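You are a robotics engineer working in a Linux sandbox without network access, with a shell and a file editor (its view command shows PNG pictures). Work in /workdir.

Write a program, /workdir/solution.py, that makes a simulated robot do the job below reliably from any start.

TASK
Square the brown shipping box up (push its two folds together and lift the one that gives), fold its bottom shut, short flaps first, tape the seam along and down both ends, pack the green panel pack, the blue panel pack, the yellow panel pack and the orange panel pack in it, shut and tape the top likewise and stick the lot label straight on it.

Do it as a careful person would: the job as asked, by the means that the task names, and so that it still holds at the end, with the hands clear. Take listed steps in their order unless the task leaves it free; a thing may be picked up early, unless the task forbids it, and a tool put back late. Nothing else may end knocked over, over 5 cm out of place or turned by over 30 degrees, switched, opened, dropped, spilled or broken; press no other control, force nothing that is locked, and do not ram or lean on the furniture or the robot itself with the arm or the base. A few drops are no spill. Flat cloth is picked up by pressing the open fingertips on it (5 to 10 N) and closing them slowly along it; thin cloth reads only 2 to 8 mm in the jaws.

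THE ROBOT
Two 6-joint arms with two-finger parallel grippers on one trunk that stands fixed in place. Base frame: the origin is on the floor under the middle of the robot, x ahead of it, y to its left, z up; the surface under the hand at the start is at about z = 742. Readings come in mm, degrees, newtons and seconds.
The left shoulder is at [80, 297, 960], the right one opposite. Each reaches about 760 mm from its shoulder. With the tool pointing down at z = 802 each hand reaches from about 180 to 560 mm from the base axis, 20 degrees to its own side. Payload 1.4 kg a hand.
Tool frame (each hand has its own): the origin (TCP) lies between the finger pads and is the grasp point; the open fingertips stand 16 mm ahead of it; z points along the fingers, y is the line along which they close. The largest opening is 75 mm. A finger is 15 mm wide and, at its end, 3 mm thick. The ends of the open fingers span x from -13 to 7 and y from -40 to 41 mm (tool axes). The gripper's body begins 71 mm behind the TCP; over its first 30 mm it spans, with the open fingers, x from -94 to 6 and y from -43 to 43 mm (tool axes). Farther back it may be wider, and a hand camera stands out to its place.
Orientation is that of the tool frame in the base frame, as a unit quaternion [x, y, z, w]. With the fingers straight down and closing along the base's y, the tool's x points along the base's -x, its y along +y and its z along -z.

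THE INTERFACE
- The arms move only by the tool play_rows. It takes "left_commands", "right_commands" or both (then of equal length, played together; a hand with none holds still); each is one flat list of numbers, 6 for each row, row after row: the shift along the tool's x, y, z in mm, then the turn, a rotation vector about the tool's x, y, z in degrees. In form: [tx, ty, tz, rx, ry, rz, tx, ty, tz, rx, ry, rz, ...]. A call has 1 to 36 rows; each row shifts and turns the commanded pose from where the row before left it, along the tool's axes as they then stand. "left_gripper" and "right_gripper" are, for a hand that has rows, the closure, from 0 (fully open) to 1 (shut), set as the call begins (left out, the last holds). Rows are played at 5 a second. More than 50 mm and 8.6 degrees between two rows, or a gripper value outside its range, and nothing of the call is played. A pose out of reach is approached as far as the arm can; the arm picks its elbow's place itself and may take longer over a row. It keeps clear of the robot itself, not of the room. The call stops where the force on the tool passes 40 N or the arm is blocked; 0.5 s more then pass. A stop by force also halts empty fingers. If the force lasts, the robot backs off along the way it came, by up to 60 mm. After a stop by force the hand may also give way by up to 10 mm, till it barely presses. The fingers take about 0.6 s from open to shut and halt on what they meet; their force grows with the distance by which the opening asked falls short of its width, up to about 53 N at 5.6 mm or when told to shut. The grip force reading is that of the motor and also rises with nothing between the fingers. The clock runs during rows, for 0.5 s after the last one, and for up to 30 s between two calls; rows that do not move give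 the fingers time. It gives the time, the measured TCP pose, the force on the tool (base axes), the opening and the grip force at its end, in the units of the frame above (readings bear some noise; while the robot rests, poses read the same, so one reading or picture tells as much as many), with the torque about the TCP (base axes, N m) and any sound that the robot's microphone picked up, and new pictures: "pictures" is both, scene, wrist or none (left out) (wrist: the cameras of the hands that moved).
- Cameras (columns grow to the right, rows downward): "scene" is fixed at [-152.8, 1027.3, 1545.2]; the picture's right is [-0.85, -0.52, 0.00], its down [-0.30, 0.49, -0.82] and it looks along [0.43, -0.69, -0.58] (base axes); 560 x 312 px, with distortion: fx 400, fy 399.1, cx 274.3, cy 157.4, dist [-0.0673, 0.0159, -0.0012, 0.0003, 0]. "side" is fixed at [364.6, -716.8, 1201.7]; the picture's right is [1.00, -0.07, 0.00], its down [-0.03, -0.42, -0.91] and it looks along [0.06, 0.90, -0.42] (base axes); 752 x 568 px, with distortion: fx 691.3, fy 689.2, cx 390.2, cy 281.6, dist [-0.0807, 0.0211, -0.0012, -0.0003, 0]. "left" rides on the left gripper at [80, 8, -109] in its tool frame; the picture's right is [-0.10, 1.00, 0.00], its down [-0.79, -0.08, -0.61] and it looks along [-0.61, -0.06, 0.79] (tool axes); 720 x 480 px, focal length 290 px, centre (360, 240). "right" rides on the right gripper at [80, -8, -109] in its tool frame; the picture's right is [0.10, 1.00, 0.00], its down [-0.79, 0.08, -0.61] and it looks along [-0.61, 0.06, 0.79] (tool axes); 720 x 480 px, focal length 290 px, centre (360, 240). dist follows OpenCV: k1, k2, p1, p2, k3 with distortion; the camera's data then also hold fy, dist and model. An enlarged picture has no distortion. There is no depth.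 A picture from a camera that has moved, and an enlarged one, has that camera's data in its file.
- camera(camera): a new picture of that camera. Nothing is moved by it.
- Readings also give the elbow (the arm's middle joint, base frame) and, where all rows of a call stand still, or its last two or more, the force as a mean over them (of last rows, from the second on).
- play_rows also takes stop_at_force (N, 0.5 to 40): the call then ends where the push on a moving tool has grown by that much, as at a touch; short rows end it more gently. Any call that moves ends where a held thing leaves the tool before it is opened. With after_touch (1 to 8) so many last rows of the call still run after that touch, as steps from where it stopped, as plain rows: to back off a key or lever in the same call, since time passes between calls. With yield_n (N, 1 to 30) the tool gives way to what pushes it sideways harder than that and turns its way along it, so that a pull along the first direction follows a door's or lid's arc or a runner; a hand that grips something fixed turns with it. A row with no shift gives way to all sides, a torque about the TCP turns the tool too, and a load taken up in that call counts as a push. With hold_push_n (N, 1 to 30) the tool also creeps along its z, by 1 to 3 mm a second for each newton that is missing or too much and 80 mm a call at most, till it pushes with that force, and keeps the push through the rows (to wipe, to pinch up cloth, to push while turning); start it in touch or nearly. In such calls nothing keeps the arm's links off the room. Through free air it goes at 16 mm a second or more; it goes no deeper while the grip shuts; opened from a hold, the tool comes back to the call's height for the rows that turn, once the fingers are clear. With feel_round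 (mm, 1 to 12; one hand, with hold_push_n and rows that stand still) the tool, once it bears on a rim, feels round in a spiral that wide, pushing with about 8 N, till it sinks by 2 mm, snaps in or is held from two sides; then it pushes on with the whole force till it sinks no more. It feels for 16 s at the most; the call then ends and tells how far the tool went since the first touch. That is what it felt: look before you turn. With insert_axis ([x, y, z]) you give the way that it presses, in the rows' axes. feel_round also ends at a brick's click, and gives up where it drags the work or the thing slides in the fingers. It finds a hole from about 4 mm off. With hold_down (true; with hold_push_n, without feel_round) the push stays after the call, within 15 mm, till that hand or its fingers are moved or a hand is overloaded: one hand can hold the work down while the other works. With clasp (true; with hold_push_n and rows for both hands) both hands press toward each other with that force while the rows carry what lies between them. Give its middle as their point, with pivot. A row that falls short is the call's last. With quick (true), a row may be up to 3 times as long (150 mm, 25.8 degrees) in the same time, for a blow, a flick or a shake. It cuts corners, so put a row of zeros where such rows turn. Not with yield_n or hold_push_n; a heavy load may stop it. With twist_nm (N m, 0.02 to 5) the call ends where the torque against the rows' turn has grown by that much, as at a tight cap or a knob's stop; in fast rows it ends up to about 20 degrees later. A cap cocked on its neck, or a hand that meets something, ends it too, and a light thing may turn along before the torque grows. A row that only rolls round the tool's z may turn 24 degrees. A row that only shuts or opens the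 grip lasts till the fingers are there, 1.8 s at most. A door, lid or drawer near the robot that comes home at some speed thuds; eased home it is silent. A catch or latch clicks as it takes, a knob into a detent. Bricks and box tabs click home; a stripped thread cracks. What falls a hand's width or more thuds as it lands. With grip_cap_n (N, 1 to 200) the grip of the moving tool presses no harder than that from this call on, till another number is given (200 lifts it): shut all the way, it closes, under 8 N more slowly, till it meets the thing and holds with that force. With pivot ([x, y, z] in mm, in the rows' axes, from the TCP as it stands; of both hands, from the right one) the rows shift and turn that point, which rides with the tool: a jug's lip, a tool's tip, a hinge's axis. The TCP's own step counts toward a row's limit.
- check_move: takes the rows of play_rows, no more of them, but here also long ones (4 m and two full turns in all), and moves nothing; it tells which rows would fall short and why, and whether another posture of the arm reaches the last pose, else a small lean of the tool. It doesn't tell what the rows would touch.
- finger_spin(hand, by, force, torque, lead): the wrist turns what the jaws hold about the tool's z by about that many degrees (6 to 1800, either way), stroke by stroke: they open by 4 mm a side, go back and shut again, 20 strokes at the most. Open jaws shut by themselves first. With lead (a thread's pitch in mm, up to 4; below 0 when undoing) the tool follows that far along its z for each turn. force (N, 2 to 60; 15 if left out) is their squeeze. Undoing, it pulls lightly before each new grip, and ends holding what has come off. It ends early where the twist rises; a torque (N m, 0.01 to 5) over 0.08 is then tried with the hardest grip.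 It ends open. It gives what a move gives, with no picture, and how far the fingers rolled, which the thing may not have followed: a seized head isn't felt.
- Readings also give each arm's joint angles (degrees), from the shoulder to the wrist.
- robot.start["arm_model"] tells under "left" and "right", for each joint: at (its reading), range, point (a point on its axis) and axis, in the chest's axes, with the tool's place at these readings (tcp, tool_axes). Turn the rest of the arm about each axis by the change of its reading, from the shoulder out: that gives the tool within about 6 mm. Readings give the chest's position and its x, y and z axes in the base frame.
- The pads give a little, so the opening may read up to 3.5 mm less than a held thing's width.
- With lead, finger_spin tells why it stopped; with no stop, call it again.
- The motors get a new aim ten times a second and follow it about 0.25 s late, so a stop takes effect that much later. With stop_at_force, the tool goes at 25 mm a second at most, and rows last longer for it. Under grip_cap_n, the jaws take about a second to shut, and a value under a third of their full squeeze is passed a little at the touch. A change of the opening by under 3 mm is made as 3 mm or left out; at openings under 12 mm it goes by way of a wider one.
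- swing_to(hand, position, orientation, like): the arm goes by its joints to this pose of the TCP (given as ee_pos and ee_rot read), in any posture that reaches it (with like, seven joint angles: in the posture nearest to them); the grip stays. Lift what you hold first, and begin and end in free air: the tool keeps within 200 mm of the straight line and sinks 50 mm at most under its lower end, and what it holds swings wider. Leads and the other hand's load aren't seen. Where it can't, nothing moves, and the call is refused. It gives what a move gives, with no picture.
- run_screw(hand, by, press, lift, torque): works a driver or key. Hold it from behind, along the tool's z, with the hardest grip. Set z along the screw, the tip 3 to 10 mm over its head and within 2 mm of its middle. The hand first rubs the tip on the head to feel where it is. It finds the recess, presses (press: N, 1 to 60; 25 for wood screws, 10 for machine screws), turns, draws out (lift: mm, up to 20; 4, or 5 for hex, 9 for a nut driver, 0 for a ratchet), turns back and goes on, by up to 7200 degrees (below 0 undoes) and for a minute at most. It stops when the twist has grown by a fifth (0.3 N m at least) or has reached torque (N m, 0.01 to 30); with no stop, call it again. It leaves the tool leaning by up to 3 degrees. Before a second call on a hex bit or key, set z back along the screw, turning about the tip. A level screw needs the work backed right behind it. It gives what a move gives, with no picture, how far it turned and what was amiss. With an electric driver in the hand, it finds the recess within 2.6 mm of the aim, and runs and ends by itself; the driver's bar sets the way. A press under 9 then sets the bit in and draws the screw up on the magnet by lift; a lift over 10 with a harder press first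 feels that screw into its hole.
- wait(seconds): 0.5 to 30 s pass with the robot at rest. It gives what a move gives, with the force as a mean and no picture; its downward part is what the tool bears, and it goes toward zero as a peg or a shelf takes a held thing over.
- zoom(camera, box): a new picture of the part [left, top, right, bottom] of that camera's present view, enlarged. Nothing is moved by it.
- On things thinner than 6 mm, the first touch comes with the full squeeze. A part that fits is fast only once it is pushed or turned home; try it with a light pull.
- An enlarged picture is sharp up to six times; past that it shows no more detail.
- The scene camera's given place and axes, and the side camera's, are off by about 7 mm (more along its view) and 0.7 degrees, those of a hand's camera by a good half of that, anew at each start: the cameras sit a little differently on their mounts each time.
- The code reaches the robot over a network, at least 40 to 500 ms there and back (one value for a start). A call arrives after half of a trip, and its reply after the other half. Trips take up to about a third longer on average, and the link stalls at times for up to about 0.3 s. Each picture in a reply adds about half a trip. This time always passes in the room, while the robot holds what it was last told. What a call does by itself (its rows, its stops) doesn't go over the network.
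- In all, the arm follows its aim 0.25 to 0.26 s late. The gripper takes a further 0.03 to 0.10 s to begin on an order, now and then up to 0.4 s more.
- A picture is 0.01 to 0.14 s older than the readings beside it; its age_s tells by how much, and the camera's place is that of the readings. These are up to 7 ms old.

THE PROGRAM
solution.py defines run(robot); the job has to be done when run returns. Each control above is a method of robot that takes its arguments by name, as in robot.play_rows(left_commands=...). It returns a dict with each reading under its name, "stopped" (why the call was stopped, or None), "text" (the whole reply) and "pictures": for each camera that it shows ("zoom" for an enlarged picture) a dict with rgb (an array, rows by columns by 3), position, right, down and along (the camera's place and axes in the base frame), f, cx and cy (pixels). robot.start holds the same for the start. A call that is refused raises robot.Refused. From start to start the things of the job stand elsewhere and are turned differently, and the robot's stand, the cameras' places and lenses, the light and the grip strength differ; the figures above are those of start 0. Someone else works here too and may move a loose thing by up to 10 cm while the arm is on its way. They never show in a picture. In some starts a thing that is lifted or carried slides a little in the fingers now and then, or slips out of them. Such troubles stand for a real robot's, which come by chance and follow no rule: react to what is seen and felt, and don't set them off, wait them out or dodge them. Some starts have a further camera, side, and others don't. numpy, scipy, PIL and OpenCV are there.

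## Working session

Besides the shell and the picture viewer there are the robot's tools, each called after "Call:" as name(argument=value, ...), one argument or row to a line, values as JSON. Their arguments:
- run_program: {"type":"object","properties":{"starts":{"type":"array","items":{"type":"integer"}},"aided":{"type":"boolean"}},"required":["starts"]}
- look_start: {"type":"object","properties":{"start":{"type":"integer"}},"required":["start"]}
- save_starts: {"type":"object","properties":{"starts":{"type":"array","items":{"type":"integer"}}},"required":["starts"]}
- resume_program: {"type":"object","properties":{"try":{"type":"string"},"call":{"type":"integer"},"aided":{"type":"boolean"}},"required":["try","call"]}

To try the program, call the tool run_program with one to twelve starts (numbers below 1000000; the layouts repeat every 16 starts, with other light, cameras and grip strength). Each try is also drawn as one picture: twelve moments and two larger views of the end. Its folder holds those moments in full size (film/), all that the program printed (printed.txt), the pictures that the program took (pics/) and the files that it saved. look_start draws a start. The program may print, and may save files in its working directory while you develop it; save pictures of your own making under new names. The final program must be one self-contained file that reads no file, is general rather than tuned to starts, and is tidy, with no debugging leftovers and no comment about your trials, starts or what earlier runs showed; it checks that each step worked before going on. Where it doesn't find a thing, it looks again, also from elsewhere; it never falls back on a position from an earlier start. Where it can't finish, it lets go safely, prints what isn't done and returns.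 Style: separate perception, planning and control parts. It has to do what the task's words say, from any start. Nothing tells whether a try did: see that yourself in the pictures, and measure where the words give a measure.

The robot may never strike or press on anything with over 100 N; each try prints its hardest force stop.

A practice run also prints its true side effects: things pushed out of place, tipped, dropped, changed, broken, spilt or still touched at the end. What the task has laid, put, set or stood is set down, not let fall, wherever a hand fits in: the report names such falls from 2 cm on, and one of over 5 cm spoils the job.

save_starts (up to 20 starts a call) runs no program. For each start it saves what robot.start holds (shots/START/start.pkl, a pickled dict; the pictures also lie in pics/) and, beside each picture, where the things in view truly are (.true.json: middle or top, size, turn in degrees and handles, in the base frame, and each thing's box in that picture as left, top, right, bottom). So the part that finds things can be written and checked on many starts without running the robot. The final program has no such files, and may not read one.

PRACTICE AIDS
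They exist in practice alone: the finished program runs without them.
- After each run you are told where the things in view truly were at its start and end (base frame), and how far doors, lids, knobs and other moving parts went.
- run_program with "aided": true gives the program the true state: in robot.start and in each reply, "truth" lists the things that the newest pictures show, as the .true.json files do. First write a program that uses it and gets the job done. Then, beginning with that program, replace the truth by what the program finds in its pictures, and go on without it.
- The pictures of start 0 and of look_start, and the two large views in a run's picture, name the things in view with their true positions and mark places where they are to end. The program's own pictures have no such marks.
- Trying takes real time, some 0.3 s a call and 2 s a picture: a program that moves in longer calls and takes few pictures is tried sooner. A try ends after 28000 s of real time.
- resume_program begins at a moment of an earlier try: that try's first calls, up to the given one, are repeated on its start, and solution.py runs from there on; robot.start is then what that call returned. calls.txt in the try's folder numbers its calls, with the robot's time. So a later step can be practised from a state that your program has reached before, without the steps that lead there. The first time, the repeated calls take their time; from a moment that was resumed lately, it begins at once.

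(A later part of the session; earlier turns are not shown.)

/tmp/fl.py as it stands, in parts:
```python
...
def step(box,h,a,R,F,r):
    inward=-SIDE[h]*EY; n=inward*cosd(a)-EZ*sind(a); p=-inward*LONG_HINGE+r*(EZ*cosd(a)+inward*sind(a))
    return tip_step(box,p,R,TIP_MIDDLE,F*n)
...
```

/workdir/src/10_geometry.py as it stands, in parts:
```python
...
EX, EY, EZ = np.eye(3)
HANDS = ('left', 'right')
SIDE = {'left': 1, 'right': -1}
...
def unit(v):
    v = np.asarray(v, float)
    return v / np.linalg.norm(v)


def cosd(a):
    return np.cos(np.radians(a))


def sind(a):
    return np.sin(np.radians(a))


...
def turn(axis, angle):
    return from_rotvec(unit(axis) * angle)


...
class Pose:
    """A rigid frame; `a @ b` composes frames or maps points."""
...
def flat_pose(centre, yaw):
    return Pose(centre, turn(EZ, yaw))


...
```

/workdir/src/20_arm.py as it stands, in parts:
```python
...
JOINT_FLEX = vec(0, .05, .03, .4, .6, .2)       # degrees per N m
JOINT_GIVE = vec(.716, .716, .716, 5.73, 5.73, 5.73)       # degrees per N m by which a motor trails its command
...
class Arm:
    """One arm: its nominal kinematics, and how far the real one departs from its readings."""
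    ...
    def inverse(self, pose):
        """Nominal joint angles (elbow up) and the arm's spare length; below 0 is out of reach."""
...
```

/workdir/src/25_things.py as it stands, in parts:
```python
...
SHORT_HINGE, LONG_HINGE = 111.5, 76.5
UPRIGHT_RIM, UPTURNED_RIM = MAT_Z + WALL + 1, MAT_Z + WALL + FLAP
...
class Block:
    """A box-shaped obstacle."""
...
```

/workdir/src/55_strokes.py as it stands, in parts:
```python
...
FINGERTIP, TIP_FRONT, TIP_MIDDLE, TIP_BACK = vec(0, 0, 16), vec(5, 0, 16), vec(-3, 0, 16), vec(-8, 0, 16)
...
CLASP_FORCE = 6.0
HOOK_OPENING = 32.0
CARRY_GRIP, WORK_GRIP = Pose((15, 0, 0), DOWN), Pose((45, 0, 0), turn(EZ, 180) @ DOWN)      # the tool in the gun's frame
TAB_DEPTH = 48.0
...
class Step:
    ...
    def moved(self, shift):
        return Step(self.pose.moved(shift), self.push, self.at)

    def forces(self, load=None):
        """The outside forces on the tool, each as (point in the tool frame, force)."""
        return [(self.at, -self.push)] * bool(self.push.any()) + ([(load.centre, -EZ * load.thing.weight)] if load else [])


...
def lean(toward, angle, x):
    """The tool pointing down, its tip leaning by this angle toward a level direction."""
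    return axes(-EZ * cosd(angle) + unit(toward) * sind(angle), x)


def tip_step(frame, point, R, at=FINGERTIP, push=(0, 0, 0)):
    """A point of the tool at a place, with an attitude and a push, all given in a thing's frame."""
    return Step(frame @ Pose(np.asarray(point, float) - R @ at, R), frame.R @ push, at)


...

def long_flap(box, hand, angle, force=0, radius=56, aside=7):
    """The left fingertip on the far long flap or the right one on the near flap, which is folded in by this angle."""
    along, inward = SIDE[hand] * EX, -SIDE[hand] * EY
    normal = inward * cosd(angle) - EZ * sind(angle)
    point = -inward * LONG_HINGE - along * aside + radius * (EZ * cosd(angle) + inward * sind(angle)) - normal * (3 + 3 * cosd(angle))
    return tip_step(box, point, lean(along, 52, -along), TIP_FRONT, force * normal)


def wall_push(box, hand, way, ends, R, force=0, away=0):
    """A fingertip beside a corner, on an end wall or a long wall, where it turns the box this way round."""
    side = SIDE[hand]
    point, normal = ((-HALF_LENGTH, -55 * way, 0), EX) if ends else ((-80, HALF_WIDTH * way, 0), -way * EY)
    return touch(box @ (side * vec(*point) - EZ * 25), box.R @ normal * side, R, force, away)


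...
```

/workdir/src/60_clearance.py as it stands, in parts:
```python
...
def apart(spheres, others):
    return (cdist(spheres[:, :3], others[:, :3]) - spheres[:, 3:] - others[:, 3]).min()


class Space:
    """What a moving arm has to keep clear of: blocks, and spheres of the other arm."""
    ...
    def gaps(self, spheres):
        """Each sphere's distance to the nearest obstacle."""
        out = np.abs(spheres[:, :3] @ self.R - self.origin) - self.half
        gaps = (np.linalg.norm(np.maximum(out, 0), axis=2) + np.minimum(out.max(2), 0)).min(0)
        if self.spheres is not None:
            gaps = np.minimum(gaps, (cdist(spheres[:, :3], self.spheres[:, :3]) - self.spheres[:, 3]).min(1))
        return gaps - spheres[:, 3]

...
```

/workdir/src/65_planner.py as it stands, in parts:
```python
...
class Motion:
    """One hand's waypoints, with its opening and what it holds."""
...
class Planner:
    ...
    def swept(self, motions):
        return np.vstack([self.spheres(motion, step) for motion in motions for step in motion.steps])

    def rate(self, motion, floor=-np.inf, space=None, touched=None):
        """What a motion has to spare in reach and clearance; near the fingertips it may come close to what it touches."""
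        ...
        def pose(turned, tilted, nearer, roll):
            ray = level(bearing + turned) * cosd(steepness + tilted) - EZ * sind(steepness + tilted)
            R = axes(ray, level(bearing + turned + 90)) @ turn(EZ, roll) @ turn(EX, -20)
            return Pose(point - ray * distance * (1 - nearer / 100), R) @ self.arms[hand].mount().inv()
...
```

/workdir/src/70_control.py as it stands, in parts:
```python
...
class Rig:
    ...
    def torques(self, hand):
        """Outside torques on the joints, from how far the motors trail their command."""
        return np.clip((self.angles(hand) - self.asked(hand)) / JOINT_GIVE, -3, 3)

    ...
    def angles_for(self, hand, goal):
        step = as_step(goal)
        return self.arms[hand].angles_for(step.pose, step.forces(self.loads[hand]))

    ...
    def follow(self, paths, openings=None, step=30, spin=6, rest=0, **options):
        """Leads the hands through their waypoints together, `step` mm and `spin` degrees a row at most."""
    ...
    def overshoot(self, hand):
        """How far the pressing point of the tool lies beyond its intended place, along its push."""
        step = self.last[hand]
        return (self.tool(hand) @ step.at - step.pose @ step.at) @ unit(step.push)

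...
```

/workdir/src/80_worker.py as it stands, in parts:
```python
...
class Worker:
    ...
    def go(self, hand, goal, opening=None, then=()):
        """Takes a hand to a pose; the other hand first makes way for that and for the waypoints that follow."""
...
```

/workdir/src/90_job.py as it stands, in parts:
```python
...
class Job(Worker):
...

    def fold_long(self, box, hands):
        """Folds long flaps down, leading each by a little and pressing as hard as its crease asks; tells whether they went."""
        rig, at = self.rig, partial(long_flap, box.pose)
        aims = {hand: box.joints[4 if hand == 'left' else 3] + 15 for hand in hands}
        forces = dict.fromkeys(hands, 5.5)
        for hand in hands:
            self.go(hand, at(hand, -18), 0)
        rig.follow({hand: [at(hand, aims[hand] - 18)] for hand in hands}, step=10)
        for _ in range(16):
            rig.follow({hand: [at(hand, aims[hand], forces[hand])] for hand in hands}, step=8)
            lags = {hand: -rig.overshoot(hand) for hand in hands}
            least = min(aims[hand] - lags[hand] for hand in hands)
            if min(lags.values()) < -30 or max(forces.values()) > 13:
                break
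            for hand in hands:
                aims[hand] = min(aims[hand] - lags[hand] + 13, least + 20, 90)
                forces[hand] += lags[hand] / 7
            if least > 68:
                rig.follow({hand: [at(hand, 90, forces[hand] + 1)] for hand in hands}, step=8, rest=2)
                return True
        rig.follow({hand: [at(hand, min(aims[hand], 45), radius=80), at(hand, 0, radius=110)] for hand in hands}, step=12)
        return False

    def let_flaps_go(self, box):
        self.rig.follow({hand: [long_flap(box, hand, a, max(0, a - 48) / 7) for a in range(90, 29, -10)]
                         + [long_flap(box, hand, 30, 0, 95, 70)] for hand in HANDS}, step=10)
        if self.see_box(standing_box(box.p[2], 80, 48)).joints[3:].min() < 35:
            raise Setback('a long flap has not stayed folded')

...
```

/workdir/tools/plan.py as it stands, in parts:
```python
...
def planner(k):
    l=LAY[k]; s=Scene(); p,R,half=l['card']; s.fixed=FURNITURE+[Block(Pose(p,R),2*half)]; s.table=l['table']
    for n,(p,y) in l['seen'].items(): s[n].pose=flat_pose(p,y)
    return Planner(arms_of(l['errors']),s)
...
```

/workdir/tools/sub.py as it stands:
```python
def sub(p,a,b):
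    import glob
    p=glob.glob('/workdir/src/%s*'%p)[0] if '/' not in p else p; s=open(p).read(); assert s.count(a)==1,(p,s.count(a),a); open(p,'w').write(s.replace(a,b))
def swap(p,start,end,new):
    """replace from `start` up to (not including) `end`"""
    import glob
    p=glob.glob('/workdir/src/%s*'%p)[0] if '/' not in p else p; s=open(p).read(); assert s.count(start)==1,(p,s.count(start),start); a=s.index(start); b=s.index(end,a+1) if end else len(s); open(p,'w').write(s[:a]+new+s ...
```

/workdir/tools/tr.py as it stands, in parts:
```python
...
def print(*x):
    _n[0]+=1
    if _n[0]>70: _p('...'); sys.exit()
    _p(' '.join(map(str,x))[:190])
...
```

```bash
cd /workdir && cat tools/lf.py; cat src/20_arm.py
```

```text
exec(open('/workdir/tools/lib.py').read())
def true_box(T):
    b=T['box']; mid=(np.array(b['centre'])+T['box back wall']['centre'])/2
    return flat_pose(mid+EZ*50.5,wrap(b['yaw']+90,180)-90)
for run in sys.argv[1:]:
 for d in sorted(glob.glob('/workdir/runs/%03d_*'%int(run))):
    L=pickle.load(open(d+'/log.pkl','rb'))
    for i,e in enumerate(L[:-1]):
        if e['where'][-1:]==['fold_long']:
            j=job_at(L,e['n']-1); g=j.rig; g.reading=e; g.aim=job_at(L,e['n']).rig.aim; T=e['truth']; B=true_box(T); end='bottom' if e['step']==3 else 'top'
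            o='%s %d %s S%.1f/%.1f w%.1f t%.0f dy%.0f'%(d.split('start')[1],e['n'],end[0],T[f'box left {end} flap']['now'],T[f'box right {end} flap']['now'],T['box right wall']['now'],T['box']['tilt'],(j.scene['box'].pose.inv()@B.p)[1])
            for h in HANDS:
                if h+'_commands' not in e['args'] or not g.last[h].push.any(): continue
                s=SIDE[h]; f=max((T[f'box {k} {end} flap'] for k in('front','back')),key=lambda f:s*(B.inv()@f['centre'])[1]); a=f['now']
                rad=B.R@(EZ*cosd(a)-s*EY*sind(a)); nrm=B.R@(-s*EY*cosd(a)-EZ*sind(a)); t=g.tool(h)@TIP_FRONT-f['centre']; F=-np.array(e[h+'_force'])
                o+=' | %s a%.0f r%.0f n%.0f u%.0f Fr%.0f Fn%.0f Fu%.0f'%(h[0],a,t@rad+38,t@nrm,t@B.R[:,0],F@rad,F@nrm,F@B.R[:,0])
            if '|' in o: print(o)
# ======================================================================================
# Arm kinematics
# ======================================================================================

JOINT_RANGE = np.array([[-148, 173], [-88, 118], [2, 166], [-88, 88], [2, 178], [-118, 118]], float)
JOINT_FLEX = vec(0, .05, .03, .4, .6, .2)       # degrees per N m
JOINT_GIVE = vec(.716, .716, .716, 5.73, 5.73, 5.73)       # degrees per N m by which a motor trails its command
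JOINT_PLAY = vec(0, 0, 0, .1, .1, .06)          # degrees, taken up by gravity
UPPER_ARM, FOREARM, WRIST_LINK, HAND_LENGTH, HAND_OFFSET = 264.0, np.hypot(60, 245), 74.1, 166.25, 44.0
WIDEST = 75.0
CAMERA_MOUNT = {
    'left': Pose((81.2, 9.15, -110.05), axes((-.6092, -.059, .7908), (-.0967, .9953, 0))),
    'right': Pose((80.1, -7.85, -109.2), axes((-.6091, .0602, .7908), (.098, .9952, 0)))}


def outward(hand, point):
    """The level direction from a hand's shoulder to a point."""
    return unit((point - vec(60, 300 * SIDE[hand], 0)) * (1, 1, 0))


class Arm:
    """One arm: its nominal kinematics, and how far the real one departs from its readings."""

    def __init__(self, hand):
        self.hand, s = hand, SIDE[hand]
        self.side = s
        self.points = np.array([[60, 300 * s, 919.1], [80, 300 * s, 960], [80, 300 * s, 1224], [20, 300 * s, 1469],
                                [-19.5, 300 * s, 1543.1], [20, 264.8 * s, 1543.1]])
        self.axes = np.array([[0, 0, -s], [0, 1, 0], [0, 1, 0], [0, 1, 0], [-s, 0, 0], [0, 1, 0]], float)
        self.zero_tool = Pose((64, 133.8 * s, 1543.1), axes((0, -s, 0), EX))
        self.errors = np.zeros(15)      # joint offsets (6), base shift (3), camera shift (3), camera turn (3)
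        self.grey = vec(55, 55, 55)     # how its camera shows its own grey gripper

    def chain(self, q):
        """Nominal tool pose, and a point on and the direction of each joint's axis."""
        R, t, points, directions = np.eye(3), np.zeros(3), [], []
        for point, axis, angle in zip(self.points, self.axes, q):
            points.append(R @ point + t)
            directions.append(R @ axis)
            R = R @ from_rotvec(axis * angle)
            t = points[-1] - R @ point
        return Pose(t, R) @ self.zero_tool, np.array(points), np.array(directions)

    def forward(self, q):
        return self.chain(q)[0]

    def inverse(self, pose):
        """Nominal joint angles (elbow up) and the arm's spare length; below 0 is out of reach."""
        s = self.side
        wrist = pose.p - HAND_OFFSET * pose.R[:, 0] - HAND_LENGTH * pose.R[:, 2] - vec(60, 300 * s, 960)
        azimuth = heading(wrist)
        x, _, z = (turn(EZ, -azimuth) @ pose.R).T
        pitch = np.degrees(np.arctan2(z[0], z[2]))
        pitch += 360 * (pitch < -70)
        out = np.hypot(wrist[0], wrist[1]) - 20 - WRIST_LINK * sind(pitch)
        up = wrist[2] - WRIST_LINK * cosd(pitch)
        span = np.hypot(out, up)
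        bend = np.arccos(np.clip((span ** 2 - UPPER_ARM ** 2 - FOREARM ** 2) / (2 * UPPER_ARM * FOREARM), -1, 1))
        shoulder = np.degrees(np.arctan2(out, up) - np.arctan2(FOREARM * np.sin(bend), UPPER_ARM + FOREARM * np.cos(bend)))
        elbow = np.degrees(bend + np.arctan2(60, 245))
        x0 = vec(cosd(pitch), 0, -sind(pitch))
        q = vec(-s * azimuth, shoulder, elbow, pitch - shoulder - elbow, np.degrees(np.arccos(np.clip(-s * z[1], -1, 1))),
                -s * np.degrees(np.arctan2(np.cross(x0, x) @ z, x0 @ x)))
        return q, UPPER_ARM + FOREARM - span

    def bend(self, q):
        """True minus read joint angles: offsets, and flex and play under the arm's own weight."""
        tool, points, directions = self.chain(q)
        wrist = tool @ (-HAND_OFFSET, 0, -HAND_LENGTH)
        centres = np.array([points[0], (points[1] + points[2]) / 2, (points[2] + points[3]) / 2, (points[3] + wrist) / 2,
                            wrist, tool @ (-36, 0, -91)])
        weights = vec(0, 12.2, 8.3, 4.5, 3.4, 4.9)
        lever = np.cumsum((weights[:, None] * centres)[::-1], 0)[::-1] - np.cumsum(weights[::-1])[::-1, None] * points
        torque = (lever[:, 0] * directions[:, 1] - lever[:, 1] * directions[:, 0]) / 1000
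        return self.errors[:6] + JOINT_FLEX * torque + JOINT_PLAY * np.tanh(torque / .03)

    def torques(self, q, forces):
        """Joint torques from outside forces, each given as (point in the tool frame, force)."""
        tool, points, directions = self.chain(q)
        return sum(((np.cross(tool @ at - points, force) * directions).sum(1) / 1000 for at, force in forces), np.zeros(6))

    def correction(self, q, torques=0):
        """The motion that takes anything read on the hand at these angles to its true place."""
        return self.forward(q + self.bend(q) + JOINT_FLEX * torques).moved(self.errors[6:9]) @ self.forward(q).inv()

    def mount(self):
        nominal = CAMERA_MOUNT[self.hand]
        return Pose(nominal.p + self.errors[9:12], from_rotvec(self.errors[12:15]) @ nominal.R)

    def angles_for(self, pose, forces=()):
        """The angles to ask for so that the tool truly has this pose under these forces, and their margin to the limits."""
        true, spare = self.inverse(pose.moved(-self.errors[6:9]))
        q = true - self.bend(true)
        if forces:
            q = q - (JOINT_FLEX + JOINT_GIVE) * self.torques(true, forces)
        return q, min((q - JOINT_RANGE[:, 0]).min(), (JOINT_RANGE[:, 1] - q).min(), spare / 2)

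    def pose_at(self, q, forces=()):
        """Where the tool truly comes to rest when these angles are asked for."""
        true = q
        for _ in range(3):
            true = q + self.bend(true) + (JOINT_FLEX + JOINT_GIVE) * self.torques(true, forces)
        return self.forward(true).moved(self.errors[6:9])
```

```bash
cd /workdir && python3 tools/lf.py 70 2>&1 | cut -c1-170; python3 tools/tr.py 70 59 @3 @4 -t box | grep -v '^  ' | cut -c1-150 | tail -32
```

```text
57 174 b S93.3/93.2 w87.4 t90 dy1 | l a14 r53 n-2 u-7 Fr-1 Fn7 Fu-1 | r a12 r56 n-2 u6 Fr0 Fn5 Fu1
57 175 b S93.3/93.2 w87.4 t90 dy1 | l a17 r52 n-2 u-7 Fr-2 Fn8 Fu-1 | r a16 r55 n-3 u5 Fr-2 Fn8 Fu-1
57 176 b S93.3/93.2 w87.4 t90 dy1 | l a19 r53 n-2 u-7 Fr-2 Fn11 Fu-1 | r a22 r55 n-4 u6 Fr-1 Fn10 Fu-2
57 177 b S93.3/93.2 w87.5 t90 dy1 | l a29 r53 n-3 u-7 Fr1 Fn9 Fu-1 | r a35 r54 n-4 u5 Fr2 Fn8 Fu0
57 178 b S93.3/93.2 w87.8 t90 dy0 | l a53 r52 n-3 u-7 Fr2 Fn7 Fu-1 | r a49 r54 n-4 u5 Fr1 Fn7 Fu0
57 179 b S93.3/93.2 w87.8 t90 dy4 | l a83 r64 n-5 u-15 Fr1 Fn6 Fu0 | r a62 r52 n-4 u8 Fr-1 Fn4 Fu1
57 180 b S93.2/93.2 w87.8 t90 dy8 | l a90 r67 n-5 u-8 Fr2 Fn4 Fu-1 | r a75 r42 n-4 u9 Fr-0 Fn7 Fu0
57 181 b S93.2/93.2 w87.8 t90 dy5 | l a90 r59 n-4 u-8 Fr1 Fn6 Fu-1 | r a90 r48 n-4 u10 Fr0 Fn8 Fu-1
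58 203 b S99.8/100.1 w87.4 t90 dy6 | l a14 r55 n-1 u-2 Fr0 Fn3 Fu1 | r a13 r55 n-4 u13 Fr0 Fn8 Fu-0
58 204 b S99.8/100.1 w87.4 t90 dy6 | l a18 r57 n-1 u-2 Fr-2 Fn10 Fu-2 | r a18 r55 n-5 u13 Fr-1 Fn10 Fu-3
58 205 b S99.8/100.1 w87.4 t90 dy6 | l a22 r57 n-2 u-2 Fr-0 Fn8 Fu0 | r a24 r52 n-5 u12 Fr-3 Fn8 Fu-2
58 206 b S93.3/93.5 w87.5 t90 dy5 | l a37 r56 n-1 u-2 Fr1 Fn8 Fu-2 | r a33 r52 n-5 u12 Fr-2 Fn6 Fu0
58 207 b S92.6/92.9 w87.5 t90 dy5 | l a55 r57 n-3 u-2 Fr2 Fn7 Fu-2 | r a47 r51 n-6 u12 Fr1 Fn6 Fu1
58 208 b S92.6/92.9 w87.5 t90 dy7 | l a78 r67 n-4 u-8 Fr2 Fn6 Fu-0 | r a62 r48 n-7 u13 Fr2 Fn7 Fu1
58 209 b S92.6/92.9 w87.5 t90 dy11 | l a90 r74 n-4 u-8 Fr3 Fn6 Fu-1 | r a82 r42 n-6 u18 Fr3 Fn6 Fu0
58 210 b S92.6/92.9 w87.5 t90 dy8 | l a90 r67 n-4 u-6 Fr0 Fn5 Fu0 | r a90 r51 n-6 u14 Fr0 Fn9 Fu0
59 137 b S94.1/94.3 w87.4 t90 dy2 | l a14 r53 n-3 u-2 Fr0 Fn7 Fu-1 | r a13 r56 n-3 u7 Fr-1 Fn6 Fu-0
59 138 b S94.1/94.3 w87.4 t90 dy3 | l a18 r53 n-3 u-2 Fr-1 Fn9 Fu-2 | r a15 r53 n-4 u6 Fr-2 Fn8 Fu-1
59 139 b S94.1/94.3 w87.4 t90 dy3 | l a19 r52 n-3 u-1 Fr-2 Fn9 Fu2 | r a20 r52 n-4 u5 Fr-2 Fn9 Fu-1
59 140 b S94.1/94.3 w87.5 t90 dy3 | l a30 r53 n-4 u-1 Fr2 Fn7 Fu-1 | r a28 r51 n-5 u5 Fr-1 Fn8 Fu3
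59 141 b S94.1/94.3 w87.6 t90 dy3 | l a52 r52 n-5 u-4 Fr1 Fn5 Fu-1 | r a40 r51 n-5 u6 Fr-0 Fn8 Fu2
59 142 b S94.0/94.3 w88.9 t90 dy17 | l a68 r83 n20 u-12 Fr3 Fn6 Fu-1 | r a51 r46 n-6 u6 Fr-1 Fn6 Fu2
59 143 b S94.0/94.3 w88.6 t90 dy28 | l a65 r80 n20 u-12 Fr-1 Fn9 Fu1 | r a51 r23 n-6 u3 Fr-1 Fn10 Fu-0
59 144 b S94.0/94.2 w87.9 t90 dy35 | l a59 r78 n30 u-12 Fr-4 Fn9 Fu2 | r a40 r2 n-5 u-1 Fr-7 Fn9 Fu-0
59 184 b S94.0/94.2 w87.4 t90 dy7 | l a74 r70 n-6 u-7 Fr2 Fn4 Fu-2 | r a45 r50 n-6 u16 Fr2 Fn6 Fu-0
59 185 b S94.0/94.2 w87.4 t90 dy7 | l a74 r61 n-5 u-2 Fr2 Fn4 Fu-1 | r a54 r49 n-6 u16 Fr2 Fn8 Fu-0
59 186 b S94.0/94.2 w87.4 t90 dy7 | l a74 r58 n-5 u-1 Fr-1 Fn3 Fu1 | r a66 r46 n-6 u16 Fr3 Fn7 Fu-1
59 187 b S94.0/94.2 w87.4 t90 dy7 | l a79 r56 n-5 u-1 Fr2 Fn5 Fu-1 | r a78 r43 n-5 u16 Fr1 Fn6 Fu0
59 188 b S94.0/94.2 w87.4 t90 dy4 | l a90 r55 n-5 u-5 Fr1 Fn6 Fu-0 | r a90 r50 n-6 u15 Fr-1 Fn8 Fu-0
62 128 b S93.6/93.1 w87.4 t90 dy3 | l a15 r51 n-3 u3 Fr-0 Fn5 Fu1 | r a13 r56 n-3 u13 Fr1 Fn8 Fu0
62 129 b S93.6/93.1 w87.4 t90 dy3 | l a18 r52 n-2 u2 Fr0 Fn9 Fu-0 | r a17 r53 n-3 u12 Fr-2 Fn8 Fu-1
62 130 b S93.5/93.1 w87.4 t90 dy3 | l a20 r51 n-3 u3 Fr-1 Fn7 Fu1 | r a20 r51 n-3 u11 Fr-3 Fn9 Fu0
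62 131 b S93.5/93.1 w87.4 t90 dy3 | l a33 r52 n-4 u2 Fr-0 Fn10 Fu-1 | r a30 r51 n-3 u11 Fr1 Fn8 Fu2
62 132 b S93.5/93.1 w87.5 t90 dy3 | l a54 r53 n-3 u1 Fr0 Fn5 Fu0 | r a43 r50 n-5 u11 Fr3 Fn8 Fu2
62 133 b S93.5/93.1 w87.4 t90 dy31 | l a37 r64 n73 u-11 Fr-2 Fn7 Fu-1 | r a37 r30 n-5 u15 Fr-1 Fn5 Fu2
62 134 b S93.5/93.1 w87.5 t90 dy35 | l a37 r58 n64 u-8 Fr-4 Fn5 Fu0 | r a42 r2 n-4 u14 Fr-2 Fn8 Fu-1
62 135 b S93.5/93.1 w87.5 t90 dy35 | l a37 r55 n63 u-7 Fr-5 Fn7 Fu3 | r a44 r2 n-3 u6 Fr-6 Fn9 Fu1
117 308s stand_up>see_box>watch_box    mid(412,-18,868)y-94 t90 w91 B-0/-0/0/0 T-0/-0/0/0
121 313s fold_bottom>see_box>watch_box    
125 323s fold_bottom>confirm_box    
126 330s fold_bottom>crease LR   mid(412,-18,869)y-94 t90 w91 B171/170/0/0 T-0/-0/0/0
127 336s fold_bottom>crease LR   mid(412,-18,868)y-94 t90 w90 B94/94/0/0 T-0/-0/0/0
131 343s fold_bottom>see_box>watch_box    
136 359s fold_bottom>fold_long LR   mid(413,-16,868)y-91 t90 w88 B94/94/0/1 T-0/-0/0/0
137 361s fold_bottom>fold_long LR   mid(413,-16,868)y-87 t90 w87 B94/94/13/14 T-0/-0/0/0
138 363s fold_bottom>fold_long LR   mid(414,-16,868)y-87 t90 w87 B94/94/15/18 T-0/-0/0/0
139 364s fold_bottom>fold_long LR   mid(414,-16,868)y-87 t90 w87 B94/94/20/19 T-0/-0/0/0
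140 366s fold_bottom>fold_long LR   mid(414,-16,868)y-87 t90 w88 B94/94/28/30 T-0/-0/0/0
141 367s fold_bottom>fold_long LR   mid(414,-16,868)y-87 t90 w88 B94/94/40/52 T-0/-0/0/0
142 369s fold_bottom>fold_long LR   mid(428,-18,868)y-86 t90 w89 B94/94/51/68 T-0/-0/-2/4
143 371s fold_bottom>fold_long LR   mid(438,-16,868)y-85 t90 w89 B94/94/51/65 T-0/-0/-7/11
144 373s fold_bottom>fold_long LR   mid(446,-16,868)y-84 t90 w88 B94/94/40/59 T-0/-0/-6/6
145 380s fold_bottom>let_flaps_go LR   mid(450,-16,868)y-81 t90 w87 B94/94/26/40 T-0/-0/-1/6
149 386s let_flaps_go>see_box>watch_box    
173 424s see_box>find>look_around    
178 434s fold_bottom>see_box>watch_box    
180 442s fold_long>go>travel L   mid(450,-16,868)y-81 t90 w87 B94/94/26/40 T-0/-0/-1/2
184 453s fold_bottom>fold_long LR   mid(454,-15,868)y-81 t90 w87 B94/94/45/74 T-0/-0/-1/4
185 454s fold_bottom>fold_long LR   mid(454,-15,868)y-81 t90 w87 B94/94/54/74 T-0/-0/-1/4
186 456s fold_bottom>fold_long LR   mid(454,-15,868)y-81 t90 w87 B94/94/66/74 T-0/-0/-1/4
187 457s fold_bottom>fold_long LR   mid(454,-15,868)y-81 t90 w87 B94/94/78/79 T-0/-0/-1/4
188 459s fold_bottom>fold_long LR   mid(452,-16,868)y-81 t90 w87 B94/94/90/90 T-0/-0/1/2
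189 465s fold_bottom>let_flaps_go LR   mid(452,-16,868)y-81 t90 w87 B94/94/49/49 T-0/-0/1/2
193 472s let_flaps_go>see_box>watch_box    
```

```bash
cd /workdir && cat tools/plan.py | head -30; cat > /tmp/comp.py <<'E'
exec(open('/workdir/tools/lib.py').read())
def C(arm,step):
    q,m=arm.angles_for(step.pose,step.forces()); q0=arm.inverse(step.pose)[0]
    J=np.array([arm.torques(q0,[(step.at,e)]) for e in np.eye(3)])
    return J@np.diag(np.radians(JOINT_GIVE+JOINT_FLEX))@J.T*1000,m
def idx(box,hand,a,R,r=54):
    s=long_flap(box,hand,a,7.5,r); st=tip_step(Pose(),s.pose@s.at,box.R@R,TIP_FRONT,s.push)
    c,m=C(Arm(hand),st); n=unit(s.push); rad=box.R@(EZ*cosd(a)-SIDE[hand]*EY*sind(a)); k=420/r/r
    return k*k*((n@c@n)*(rad@c@rad)-(n@c@rad)**2)+2*k*(n@c@rad),m,n@c@n
if __name__=='__main__':
  for yaw in (-90,-48):
    for rim in (UPTURNED_RIM,UPRIGHT_RIM):
        box=flat_pose((405,-10,rim),yaw)
        for hand in HANDS:
            along,inward=SIDE[hand]*EX,-SIDE[hand]*EY
            for l,sw,spin in [(52,0,0),(65,0,0),(75,0,0),(52,20,0),(65,20,0),(52,45,0),(65,45,0),(45,90,0)]:
                t=along*cosd(sw)+inward*sind(sw); R=lean(t,l,-t)@turn(EZ,spin)
                o=[idx(box,hand,a,R) for a in (10,35,55,75)]
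                print(yaw,rim,hand[0],l,sw,spin,' '.join('%.2f'%x[0] for x in o),'cn %.1f'%o[1][2],'margin %.0f'%min(x[1] for x in o))
E
python3 /tmp/comp.py
```

```text
exec(open('/workdir/tools/lib.py').read())
LAY=pickle.load(open('/workdir/tools/layouts.pkl','rb'))
def planner(k):
    l=LAY[k]; s=Scene(); p,R,half=l['card']; s.fixed=FURNITURE+[Block(Pose(p,R),2*half)]; s.table=l['table']
    for n,(p,y) in l['seen'].items(): s[n].pose=flat_pose(p,y)
    return Planner(arms_of(l['errors']),s)
def chart(s,title='',spheres=None,extra=(),res=3.6):
    im=np.full((int(720/res),int(1440/res),3),255,np.uint8); px=lambda P:np.round(np.column_stack([640-np.asarray(P)[:,1],800-np.asarray(P)[:,0]])/res).astype(np.int32)
    cv2.fillConvexPoly(im,px(s.table),(205,235,215))
    for x in range(100,800,100): im[px([(x,0)])[0,1],::4]=120
    for y in range(-700,601,100): im[::4,px([(0,y)])[0,0]]=120 if y else 0
    for x in spheres if spheres is not None else (): cv2.circle(im,tuple(px([x])[0].tolist()),int(x[3]/res),(255,150,255),1)
    c=s.fixed[2]; cv2.polylines(im,[px(c.pose@np.array([(-28,-235,-165),(-28,235,-165)]))],False,(0,0,0),2)
    for n,t in s.items():
        for b in t.blocks() if t.pose else (): cv2.fillConvexPoly(im,cv2.convexHull(px(b.corners())),{'box':MC['card'],'tape gun':(255,0,0),'lot label':(90,90,90),**MC}[n])
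    for b in extra: cv2.polylines(im,[cv2.convexHull(px(b.corners()))],True,(0,0,255),1)
    cv2.putText(im,str(title),(3,15),0,.5,(0,0,0)); return im
def why(P,motion,without=('box','tape gun',*PACK_COLOURS)):
    r=P.rate(motion); worst=(r,'reach')
    obs={'table':P.scene.fixed[:1],'trunk':P.scene.fixed[1:2],'card':P.scene.fixed[2:3],**{n:t.blocks() for n,t in P.scene.items() if n not in without and t.pose}}
    for k,st in enumerate(motion.steps):
        sp=P.spheres(motion,st)
        for n,b in obs.items():
            g=Space(b).gaps(sp); i=g.argmin(); part='fing' if i<38 else 'body' if i<53 else 'cam' if i<59 else 'load' if i<len(sp)-17 else 'wrist' if i<len(sp)-13 else 'arm'
            worst=min(worst,(g[i],'%s/%s@%d'%(n.split()[-1],part,k)))
    return worst
-90 919.0 l 52 0 0 0.59 0.90 1.22 1.42 cn 8.3 margin 26
-90 919.0 l 65 0 0 0.60 0.77 1.06 1.30 cn 7.9 margin 25
-90 919.0 l 75 0 0 0.61 0.71 0.94 1.16 cn 7.4 margin 15
-90 919.0 l 52 20 0 0.85 0.93 0.97 0.94 cn 6.1 margin -20
-90 919.0 l 65 20 0 0.74 0.63 0.65 0.72 cn 5.4 margin -21
-90 919.0 l 52 45 0 0.88 0.76 0.50 0.24 cn 3.7 margin -44
-90 919.0 l 65 45 0 0.69 0.44 0.21 0.09 cn 3.2 margin -54
-90 919.0 l 45 90 0 1.02 0.70 0.21 -0.21 cn 2.3 margin -75
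-90 919.0 r 52 0 0 1.27 1.17 0.84 0.42 cn 4.9 margin 49
-90 919.0 r 65 0 0 1.20 1.03 0.74 0.44 cn 5.0 margin 38
-90 919.0 r 75 0 0 1.08 0.92 0.69 0.46 cn 5.0 margin 29
-90 919.0 r 52 20 0 1.51 1.07 0.50 -0.02 cn 3.9 margin 46
-90 919.0 r 65 20 0 1.52 0.92 0.36 -0.05 cn 4.0 margin 31
-90 919.0 r 52 45 0 1.39 0.68 -0.02 -0.51 cn 2.8 margin 39
-90 919.0 r 65 45 0 1.30 0.37 -0.33 -0.64 cn 2.9 margin 24
-90 919.0 r 45 90 0 0.98 0.54 -0.02 -0.48 cn 2.1 margin 46
-90 844.0 l 52 0 0 0.42 0.90 1.35 1.59 cn 9.2 margin 38
-90 844.0 l 65 0 0 0.45 0.79 1.19 1.47 cn 8.7 margin 25
-90 844.0 l 75 0 0 0.47 0.73 1.08 1.32 cn 8.1 margin 15
-90 844.0 l 52 20 0 0.73 0.96 1.12 1.15 cn 7.1 margin 3
-90 844.0 l 65 20 0 0.61 0.67 0.81 0.93 cn 6.3 margin 4
-90 844.0 l 52 45 0 0.84 0.78 0.61 0.43 cn 4.4 margin -37
-90 844.0 l 65 45 0 0.64 0.46 0.31 0.25 cn 3.7 margin -47
-90 844.0 l 45 90 0 1.01 0.74 0.31 -0.06 cn 2.8 margin -63
-90 844.0 r 52 0 0 1.41 1.28 0.86 0.32 cn 4.7 margin 44
-90 844.0 r 65 0 0 1.34 1.16 0.79 0.37 cn 4.8 margin 34
-90 844.0 r 75 0 0 1.20 1.06 0.76 0.41 cn 4.8 margin 26
-90 844.0 r 52 20 0 1.63 1.16 0.50 -0.14 cn 3.6 margin 34
-90 844.0 r 65 20 0 1.64 1.04 0.39 -0.13 cn 3.7 margin 21
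-90 844.0 r 52 45 0 1.48 0.76 -0.03 -0.63 cn 2.5 margin 29
-90 844.0 r 65 45 0 1.40 0.48 -0.29 -0.71 cn 2.5 margin 15
-90 844.0 r 45 90 0 1.05 0.59 -0.04 -0.58 cn 1.8 margin 46
-48 919.0 l 52 0 0 0.75 0.84 1.01 1.18 cn 8.0 margin 47
-48 919.0 l 65 0 0 0.85 0.83 1.01 1.31 cn 8.7 margin 32
-48 919.0 l 75 0 0 0.93 0.82 1.00 1.37 cn 9.0 margin 22
-48 919.0 l 52 20 0 0.84 0.93 1.00 1.07 cn 7.3 margin 46
-48 919.0 l 65 20 0 0.86 0.89 1.00 1.16 cn 7.8 margin 38
-48 919.0 l 52 45 0 0.96 0.93 0.80 0.66 cn 5.5 margin 26
-48 919.0 l 65 45 0 0.95 0.81 0.68 0.61 cn 5.3 margin 20
-48 919.0 l 45 90 0 0.89 0.74 0.41 0.08 cn 3.1 margin -41
-48 919.0 r 52 0 0 0.55 0.79 0.80 0.64 cn 5.4 margin -11
-48 919.0 r 65 0 0 0.47 0.58 0.58 0.52 cn 5.0 margin -27
-48 919.0 r 75 0 0 0.40 0.47 0.48 0.46 cn 4.8 margin -50
-48 919.0 r 52 20 0 0.88 0.85 0.57 0.22 cn 4.0 margin 22
-48 919.0 r 65 20 0 0.75 0.55 0.28 0.06 cn 3.5 margin 13
-48 919.0 r 52 45 0 1.16 0.72 0.12 -0.41 cn 2.4 margin 43
-48 919.0 r 65 45 0 0.86 0.34 -0.17 -0.49 cn 2.1 margin 32
-48 919.0 r 45 90 0 1.52 0.71 -0.22 -0.96 cn 1.6 margin 48
-48 844.0 l 52 0 0 0.66 0.83 1.02 1.19 cn 8.1 margin 38
-48 844.0 l 65 0 0 0.75 0.81 1.03 1.31 cn 8.7 margin 25
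-48 844.0 l 75 0 0 0.82 0.81 1.02 1.35 cn 8.9 margin 18
-48 844.0 l 52 20 0 0.75 0.92 1.04 1.10 cn 7.5 margin 44
-48 844.0 l 65 20 0 0.76 0.88 1.04 1.19 cn 7.9 margin 32
-48 844.0 l 52 45 0 0.89 0.93 0.85 0.73 cn 5.8 margin 32
-48 844.0 l 65 45 0 0.88 0.82 0.75 0.68 cn 5.7 margin 20
-48 844.0 l 45 90 0 0.91 0.78 0.49 0.19 cn 3.6 margin -34
-48 844.0 r 52 0 0 0.73 0.93 0.84 0.57 cn 5.2 margin -4
-48 844.0 r 65 0 0 0.62 0.70 0.62 0.46 cn 4.8 margin -20
-48 844.0 r 75 0 0 0.53 0.57 0.50 0.39 cn 4.6 margin -36
-48 844.0 r 52 20 0 1.04 0.97 0.60 0.13 cn 3.9 margin 25
-48 844.0 r 65 20 0 0.88 0.67 0.31 -0.00 cn 3.3 margin 13
-48 844.0 r 52 45 0 1.30 0.83 0.13 -0.52 cn 2.2 margin 43
-48 844.0 r 65 45 0 1.00 0.47 -0.12 -0.55 cn 1.9 margin 32
-48 844.0 r 45 90 0 1.65 0.81 -0.24 -1.12 cn 1.3 margin 35
```

```bash
cd /workdir && cat tools/sub.py && cat > /tmp/e.py <<'E'
exec(open('/workdir/tools/sub.py').read())
swap('55','def long_flap(','def wall_push(','''def long_flap(box, hand, angle, force=0, radius=56, aside=7):
    """The right fingertips on the near long flap or one left finger pad on the far one, which is folded in by this angle."""
    along, inward, opening = SIDE[hand] * EX, -SIDE[hand] * EY, FLAP_OPENING[hand]
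    normal = inward * cosd(angle) - EZ * sind(angle)
    point = -inward * LONG_HINGE - along * aside + radius * (EZ * cosd(angle) + inward * sind(angle)) - normal * 3
    return tip_step(box, point, lean(along, 52 - 10 * SIDE[hand], -along), TIP_FRONT + EY * (opening / 2 or -3), force * normal)


''')
sub('55','HOOK_OPENING = 32.0\n',"HOOK_OPENING, FLAP_OPENING = 32.0, {'left': 30.0, 'right': 0.0}\n")
swap('90','    def fold_long(','    def let_flaps_go(','''    def fold_long(self, box, hands):
        """Folds long flaps down, the near one ahead, pressing as hard as each crease asks; tells whether they went."""
        rig, at = self.rig, partial(long_flap, box.pose)
        angles = {hand: box.joints[4 if hand == 'left' else 3] for hand in hands}
        forces = dict.fromkeys(hands, 5.5)
        for hand in hands:
            self.go(hand, at(hand, angles[hand] - 10).moved(EZ * 45), FLAP_OPENING[hand])
        rig.follow({hand: [at(hand, angles[hand] - 10)] for hand in hands}, step=10)
        for _ in range(20):
            limits = {'left': angles.get('right', 90) / 1.3 if angles.get('right', 90) < 80 else 90, 'right': angles.get('left', 90) * 1.3}
            aims = {hand: min(angles[hand] + 13, limits[hand] + 13, 90) for hand in hands}
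            rig.follow({hand: [at(hand, aims[hand], forces[hand])] for hand in hands}, step=8)
            for hand in hands:
                lag = -rig.overshoot(hand)
                angles[hand], forces[hand] = aims[hand] - lag, forces[hand] + lag / 7
            if max(angles[hand] - aims[hand] for hand in hands) > 30 or max(forces.values()) > 13:
                break
            if min(angles.values()) > 75:
                rig.follow({hand: [at(hand, 90, forces[hand] + 1)] for hand in hands}, step=8, rest=2)
                return True
        rig.follow({hand: [at(hand, min(aims[hand], 45), radius=80), at(hand, 0, radius=110)] for hand in hands}, step=12)
        return False

''')
E
python3 /tmp/e.py; cat > dev/x1.py <<'E'
def main(job):
    box=job.scene['box']
    print(job.fold_long(box,HANDS)); job.let_flaps_go(box.pose)
E
./build.py 70_62:122 dev/x1.py
```

```text
def sub(p,a,b):
    import glob
    p=glob.glob('/workdir/src/%s*'%p)[0] if '/' not in p else p; s=open(p).read(); assert s.count(a)==1,(p,s.count(a),a); open(p,'w').write(s.replace(a,b))
def swap(p,start,end,new):
    """replace from `start` up to (not including) `end`"""
    import glob
    p=glob.glob('/workdir/src/%s*'%p)[0] if '/' not in p else p; s=open(p).read(); assert s.count(start)==1,(p,s.count(start),start); a=s.index(start); b=s.index(end,a+1) if end else len(s); open(p,'w').write(s[:a]+new+s[b:])
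resume 070_start62 call 122 step 3
```

```bash
cd /workdir && cat > /tmp/c.py <<'E'
exec(open('/workdir/tools/plan.py').read())
P=planner(14)
for rim in (UPTURNED_RIM,UPRIGHT_RIM):
  box=flat_pose((405,-10,rim),-90)
  walls=Space([Block(box,(226,156,100),(0,0,-50))])
  for al,ar in ((-10,-10),(20,26),(40,52),(55,72),(69,90),(90,90)):
    ms=[Motion(h,[long_flap(box,h,a,7.5)],FLAP_OPENING[h]) for h,a in zip(HANDS,(al,ar))]
    sp=[P.swept([m]) for m in ms]
    print(rim,al,ar,'apart %.0f'%apart(*sp),[round(P.rate(m)) for m in ms],[round(walls.gaps(s[38:]).min()) for s in sp],[round((s[:,2]-s[:,3]).min()) for s in sp])
E
python3 /tmp/c.py
```

```text
919.0 -10 -10 apart 93 [20, 20] [86, 44] [970, 946]
919.0 20 26 apart 42 [20, 20] [85, 40] [975, 943]
919.0 40 52 apart 16 [20, 20] [76, 31] [968, 929]
919.0 55 72 apart 9 [20, 20] [67, 23] [958, 912]
919.0 69 90 apart 2 [20, 20] [56, 20] [946, 895]
919.0 90 90 apart -3 [20, 20] [39, 20] [926, 895]
844.0 -10 -10 apart 93 [20, 20] [86, 43] [904, 871]
844.0 20 26 apart 41 [20, 20] [85, 40] [902, 868]
844.0 40 52 apart 15 [20, 20] [76, 30] [893, 854]
844.0 55 72 apart 9 [20, 20] [67, 22] [883, 837]
844.0 69 90 apart 2 [20, 20] [56, 20] [871, 820]
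844.0 90 90 apart -3 [20, 20] [39, 20] [851, 820]
```

```bash
cd /workdir && sed -i 's/radius=56, aside=7):/radius=56, aside=9):/' src/55_strokes.py && ./build.py 70_62:122 dev/x1.py
```

```text
resume 070_start62 call 122 step 3
```

Call:
resume_program(
  try="070_start62",
  call=122,
  aided=true,
)

```text
start 62: the program ran to its end; ended at 324 s after 18 calls; force stops 0; side effects: none; picture: runs/071_start62/film.png
truly, at the start (base frame, mm): brown shipping box middle [438.0, -23.0, 744.0], turned -88.0 degrees; green panel pack middle [441.0, 373.0, 760.0], turned -5.0 degrees; brown shipping box inside top [393.0, -24.0, 820.0], turned -88.0 degrees; blue panel pack middle [459.0, 195.0, 760.0], turned 31.0 degrees; yellow panel pack middle [414.0, -341.0, 760.0], turned -29.0 degrees; orange panel pack middle [530.0, -349.0, 760.0], turned -29.0 degrees; lot label middle [544.0, 323.0, 815.0], turned -84.0 degrees; brown shipping box back bottom flap middle [354.0, -175.0, 753.0], turned to 0.0 degrees (shut 90.0, open 0.0); brown shipping box front bottom flap middle [349.0, -25.0, 744.0], turned to 0.0 degrees (shut 90.0, open 0.0); brown shipping box right bottom flap middle [359.0, -210.0, 746.0], turned to -0.0 degrees (shut 90.0, open 0.0); brown shipping box left bottom flap middle [352.0, 10.0, 750.0], turned to 0.0 degrees (shut 90.0, open 0.0); brown shipping box back wall middle [443.0, -172.0, 753.0], turned to 178.0 degrees (shut 90.0, open 0.0); brown shipping box right wall middle [444.0, -208.0, 746.0], turned to 2.0 degrees (shut 90.0, open 0.0); brown shipping box left wall middle [437.0, 12.0, 750.0], turned to 2.0 degrees (shut 90.0, open 0.0); brown shipping box back top flap middle [532.0, -170.0, 753.0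], turned to 0.0 degrees (shut 90.0, open 0.0); brown shipping box front top flap middle [527.0, -20.0, 744.0], turned to 0.0 degrees (shut 90.0, open 0.0)
truly, at the end (base frame, mm): brown shipping box middle [331.0, -4.0, 868.0], turned -83.0 degrees; green panel pack middle [441.0, 373.0, 760.0], turned -5.0 degrees; brown shipping box inside top [407.0, 6.0, 913.0], turned -83.0 degrees; blue panel pack middle [364.0, 241.0, 760.0], turned 34.0 degrees; yellow panel pack middle [414.0, -341.0, 760.0], turned -29.0 degrees; orange panel pack middle [530.0, -349.0, 760.0], turned -29.0 degrees; lot label middle [544.0, 323.0, 815.0], turned -84.0 degrees; brown shipping box front bottom flap middle [360.0, 0.0, 943.0], turned to 51.3 degrees (shut 90.0, open 0.0); brown shipping box left bottom flap middle [396.0, 76.0, 913.0], turned to 93.5 degrees (shut 90.0, open 0.0); brown shipping box right bottom flap middle [418.0, -70.0, 913.0], turned to 93.1 degrees (shut 90.0, open 0.0); brown shipping box back bottom flap middle [457.0, 6.0, 946.0], turned to 45.4 degrees (shut 90.0, open 0.0); brown shipping box left wall middle [393.0, 114.0, 868.0], turned to 87.4 degrees (shut 90.0, open 0.0); brown shipping box right wall middle [422.0, -108.0, 868.0], turned to 87.4 degrees (shut 90.0, open 0.0); brown shipping box back wall middle [484.0, 10.0, 868.0], turned to 92.6 degrees (shut 90.0, open 0.0); brown shipping box left top flap middle [393.0, 114.0, 784.0], turned to 0.0 degrees (shut 90.0, open 0.0); brown shipping box right top flap middle [422.0, -108.0, 784.0], turned to -0.0 degrees (shut 90.0, open 0.0)
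truly, parts that move: brown shipping box back bottom flap turns from 90 (shut) to 0 (open) degrees: 0 at the start, 0 to 90.3 on the way, 45.4 at the end; brown shipping box front bottom flap turns from 90 (shut) to 0 (open) degrees: 0 at the start, 0 to 90.5 on the way, 51.3 at the end; brown shipping box right bottom flap turns from 90 (shut) to 0 (open) degrees: -0 at the start, -0 to 169.6 on the way, 93.1 at the end; brown shipping box left bottom flap turns from 90 (shut) to 0 (open) degrees: 0 at the start, 0 to 170.5 on the way, 93.5 at the end; brown shipping box back wall turns from 90 (shut) to 0 (open) degrees: 178 at the start, 45 to 178 on the way, 92.6 at the end; brown shipping box right wall turns from 90 (shut) to 0 (open) degrees: 2 at the start, 2 to 135 on the way, 87.4 at the end; brown shipping box left wall turns from 90 (shut) to 0 (open) degrees: 2 at the start, 2 to 135 on the way, 87.4 at the end; brown shipping box back top flap turns from 90 (shut) to 0 (open) degrees: 0 at the start, -2 to 0.2 on the way, -0.1 at the end
[135] True
```

```bash
cd /workdir && sed -i 's/t=g.tool(h)@TIP_FRONT-/t=g.tool(h)@g.last[h].at-/' tools/lf.py; python3 tools/lf.py 71 | cut -c1-170
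```

```text
62 126 b S93.5/93.1 w87.4 t90 dy-2 | l a10 r48 n-1 u-3 Fr1 Fn2 Fu1 | r a14 r58 n-1 u16 Fr1 Fn5 Fu-1
62 127 b S93.5/93.1 w87.4 t90 dy-2 | l a11 r48 n-1 u-3 Fr-1 Fn10 Fu-1 | r a21 r57 n-1 u15 Fr-1 Fn7 Fu-1
62 128 b S93.5/93.1 w87.4 t90 dy-2 | l a14 r49 n-1 u-2 Fr-1 Fn8 Fu0 | r a26 r57 n-2 u14 Fr-3 Fn5 Fu0
62 129 b S93.5/93.1 w87.4 t90 dy-5 | l a16 r48 n-1 u-1 Fr-3 Fn10 Fu1 | r a36 r56 n-2 u14 Fr1 Fn9 Fu-1
62 130 b S93.5/93.1 w87.4 t90 dy-6 | l a24 r48 n-1 u-2 Fr-2 Fn8 Fu-1 | r a46 r57 n-3 u14 Fr2 Fn7 Fu1
62 131 b S93.5/93.1 w87.5 t90 dy-6 | l a47 r49 n-2 u-1 Fr1 Fn9 Fu-2 | r a59 r56 n-4 u14 Fr0 Fn7 Fu1
62 132 b S93.5/93.1 w87.8 t90 dy-8 | l a64 r49 n-3 u-3 Fr1 Fn8 Fu-1 | r a75 r63 n-4 u20 Fr0 Fn6 Fu1
62 133 b S93.5/93.1 w88.2 t90 dy-9 | l a70 r48 n-3 u-2 Fr-0 Fn6 Fu-0 | r a90 r68 n-5 u21 Fr-2 Fn6 Fu1
62 134 b S93.5/93.1 w88.2 t90 dy-7 | l a90 r47 n-4 u-3 Fr1 Fn6 Fu0 | r a90 r64 n-5 u17 Fr1 Fn8 Fu0
62 135 b S93.5/93.1 w88.2 t90 dy-7 | l a90 r47 n-3 u-3 Fr0 Fn8 Fu1 | r a90 r64 n-6 u17 Fr-1 Fn8 Fu-0
```

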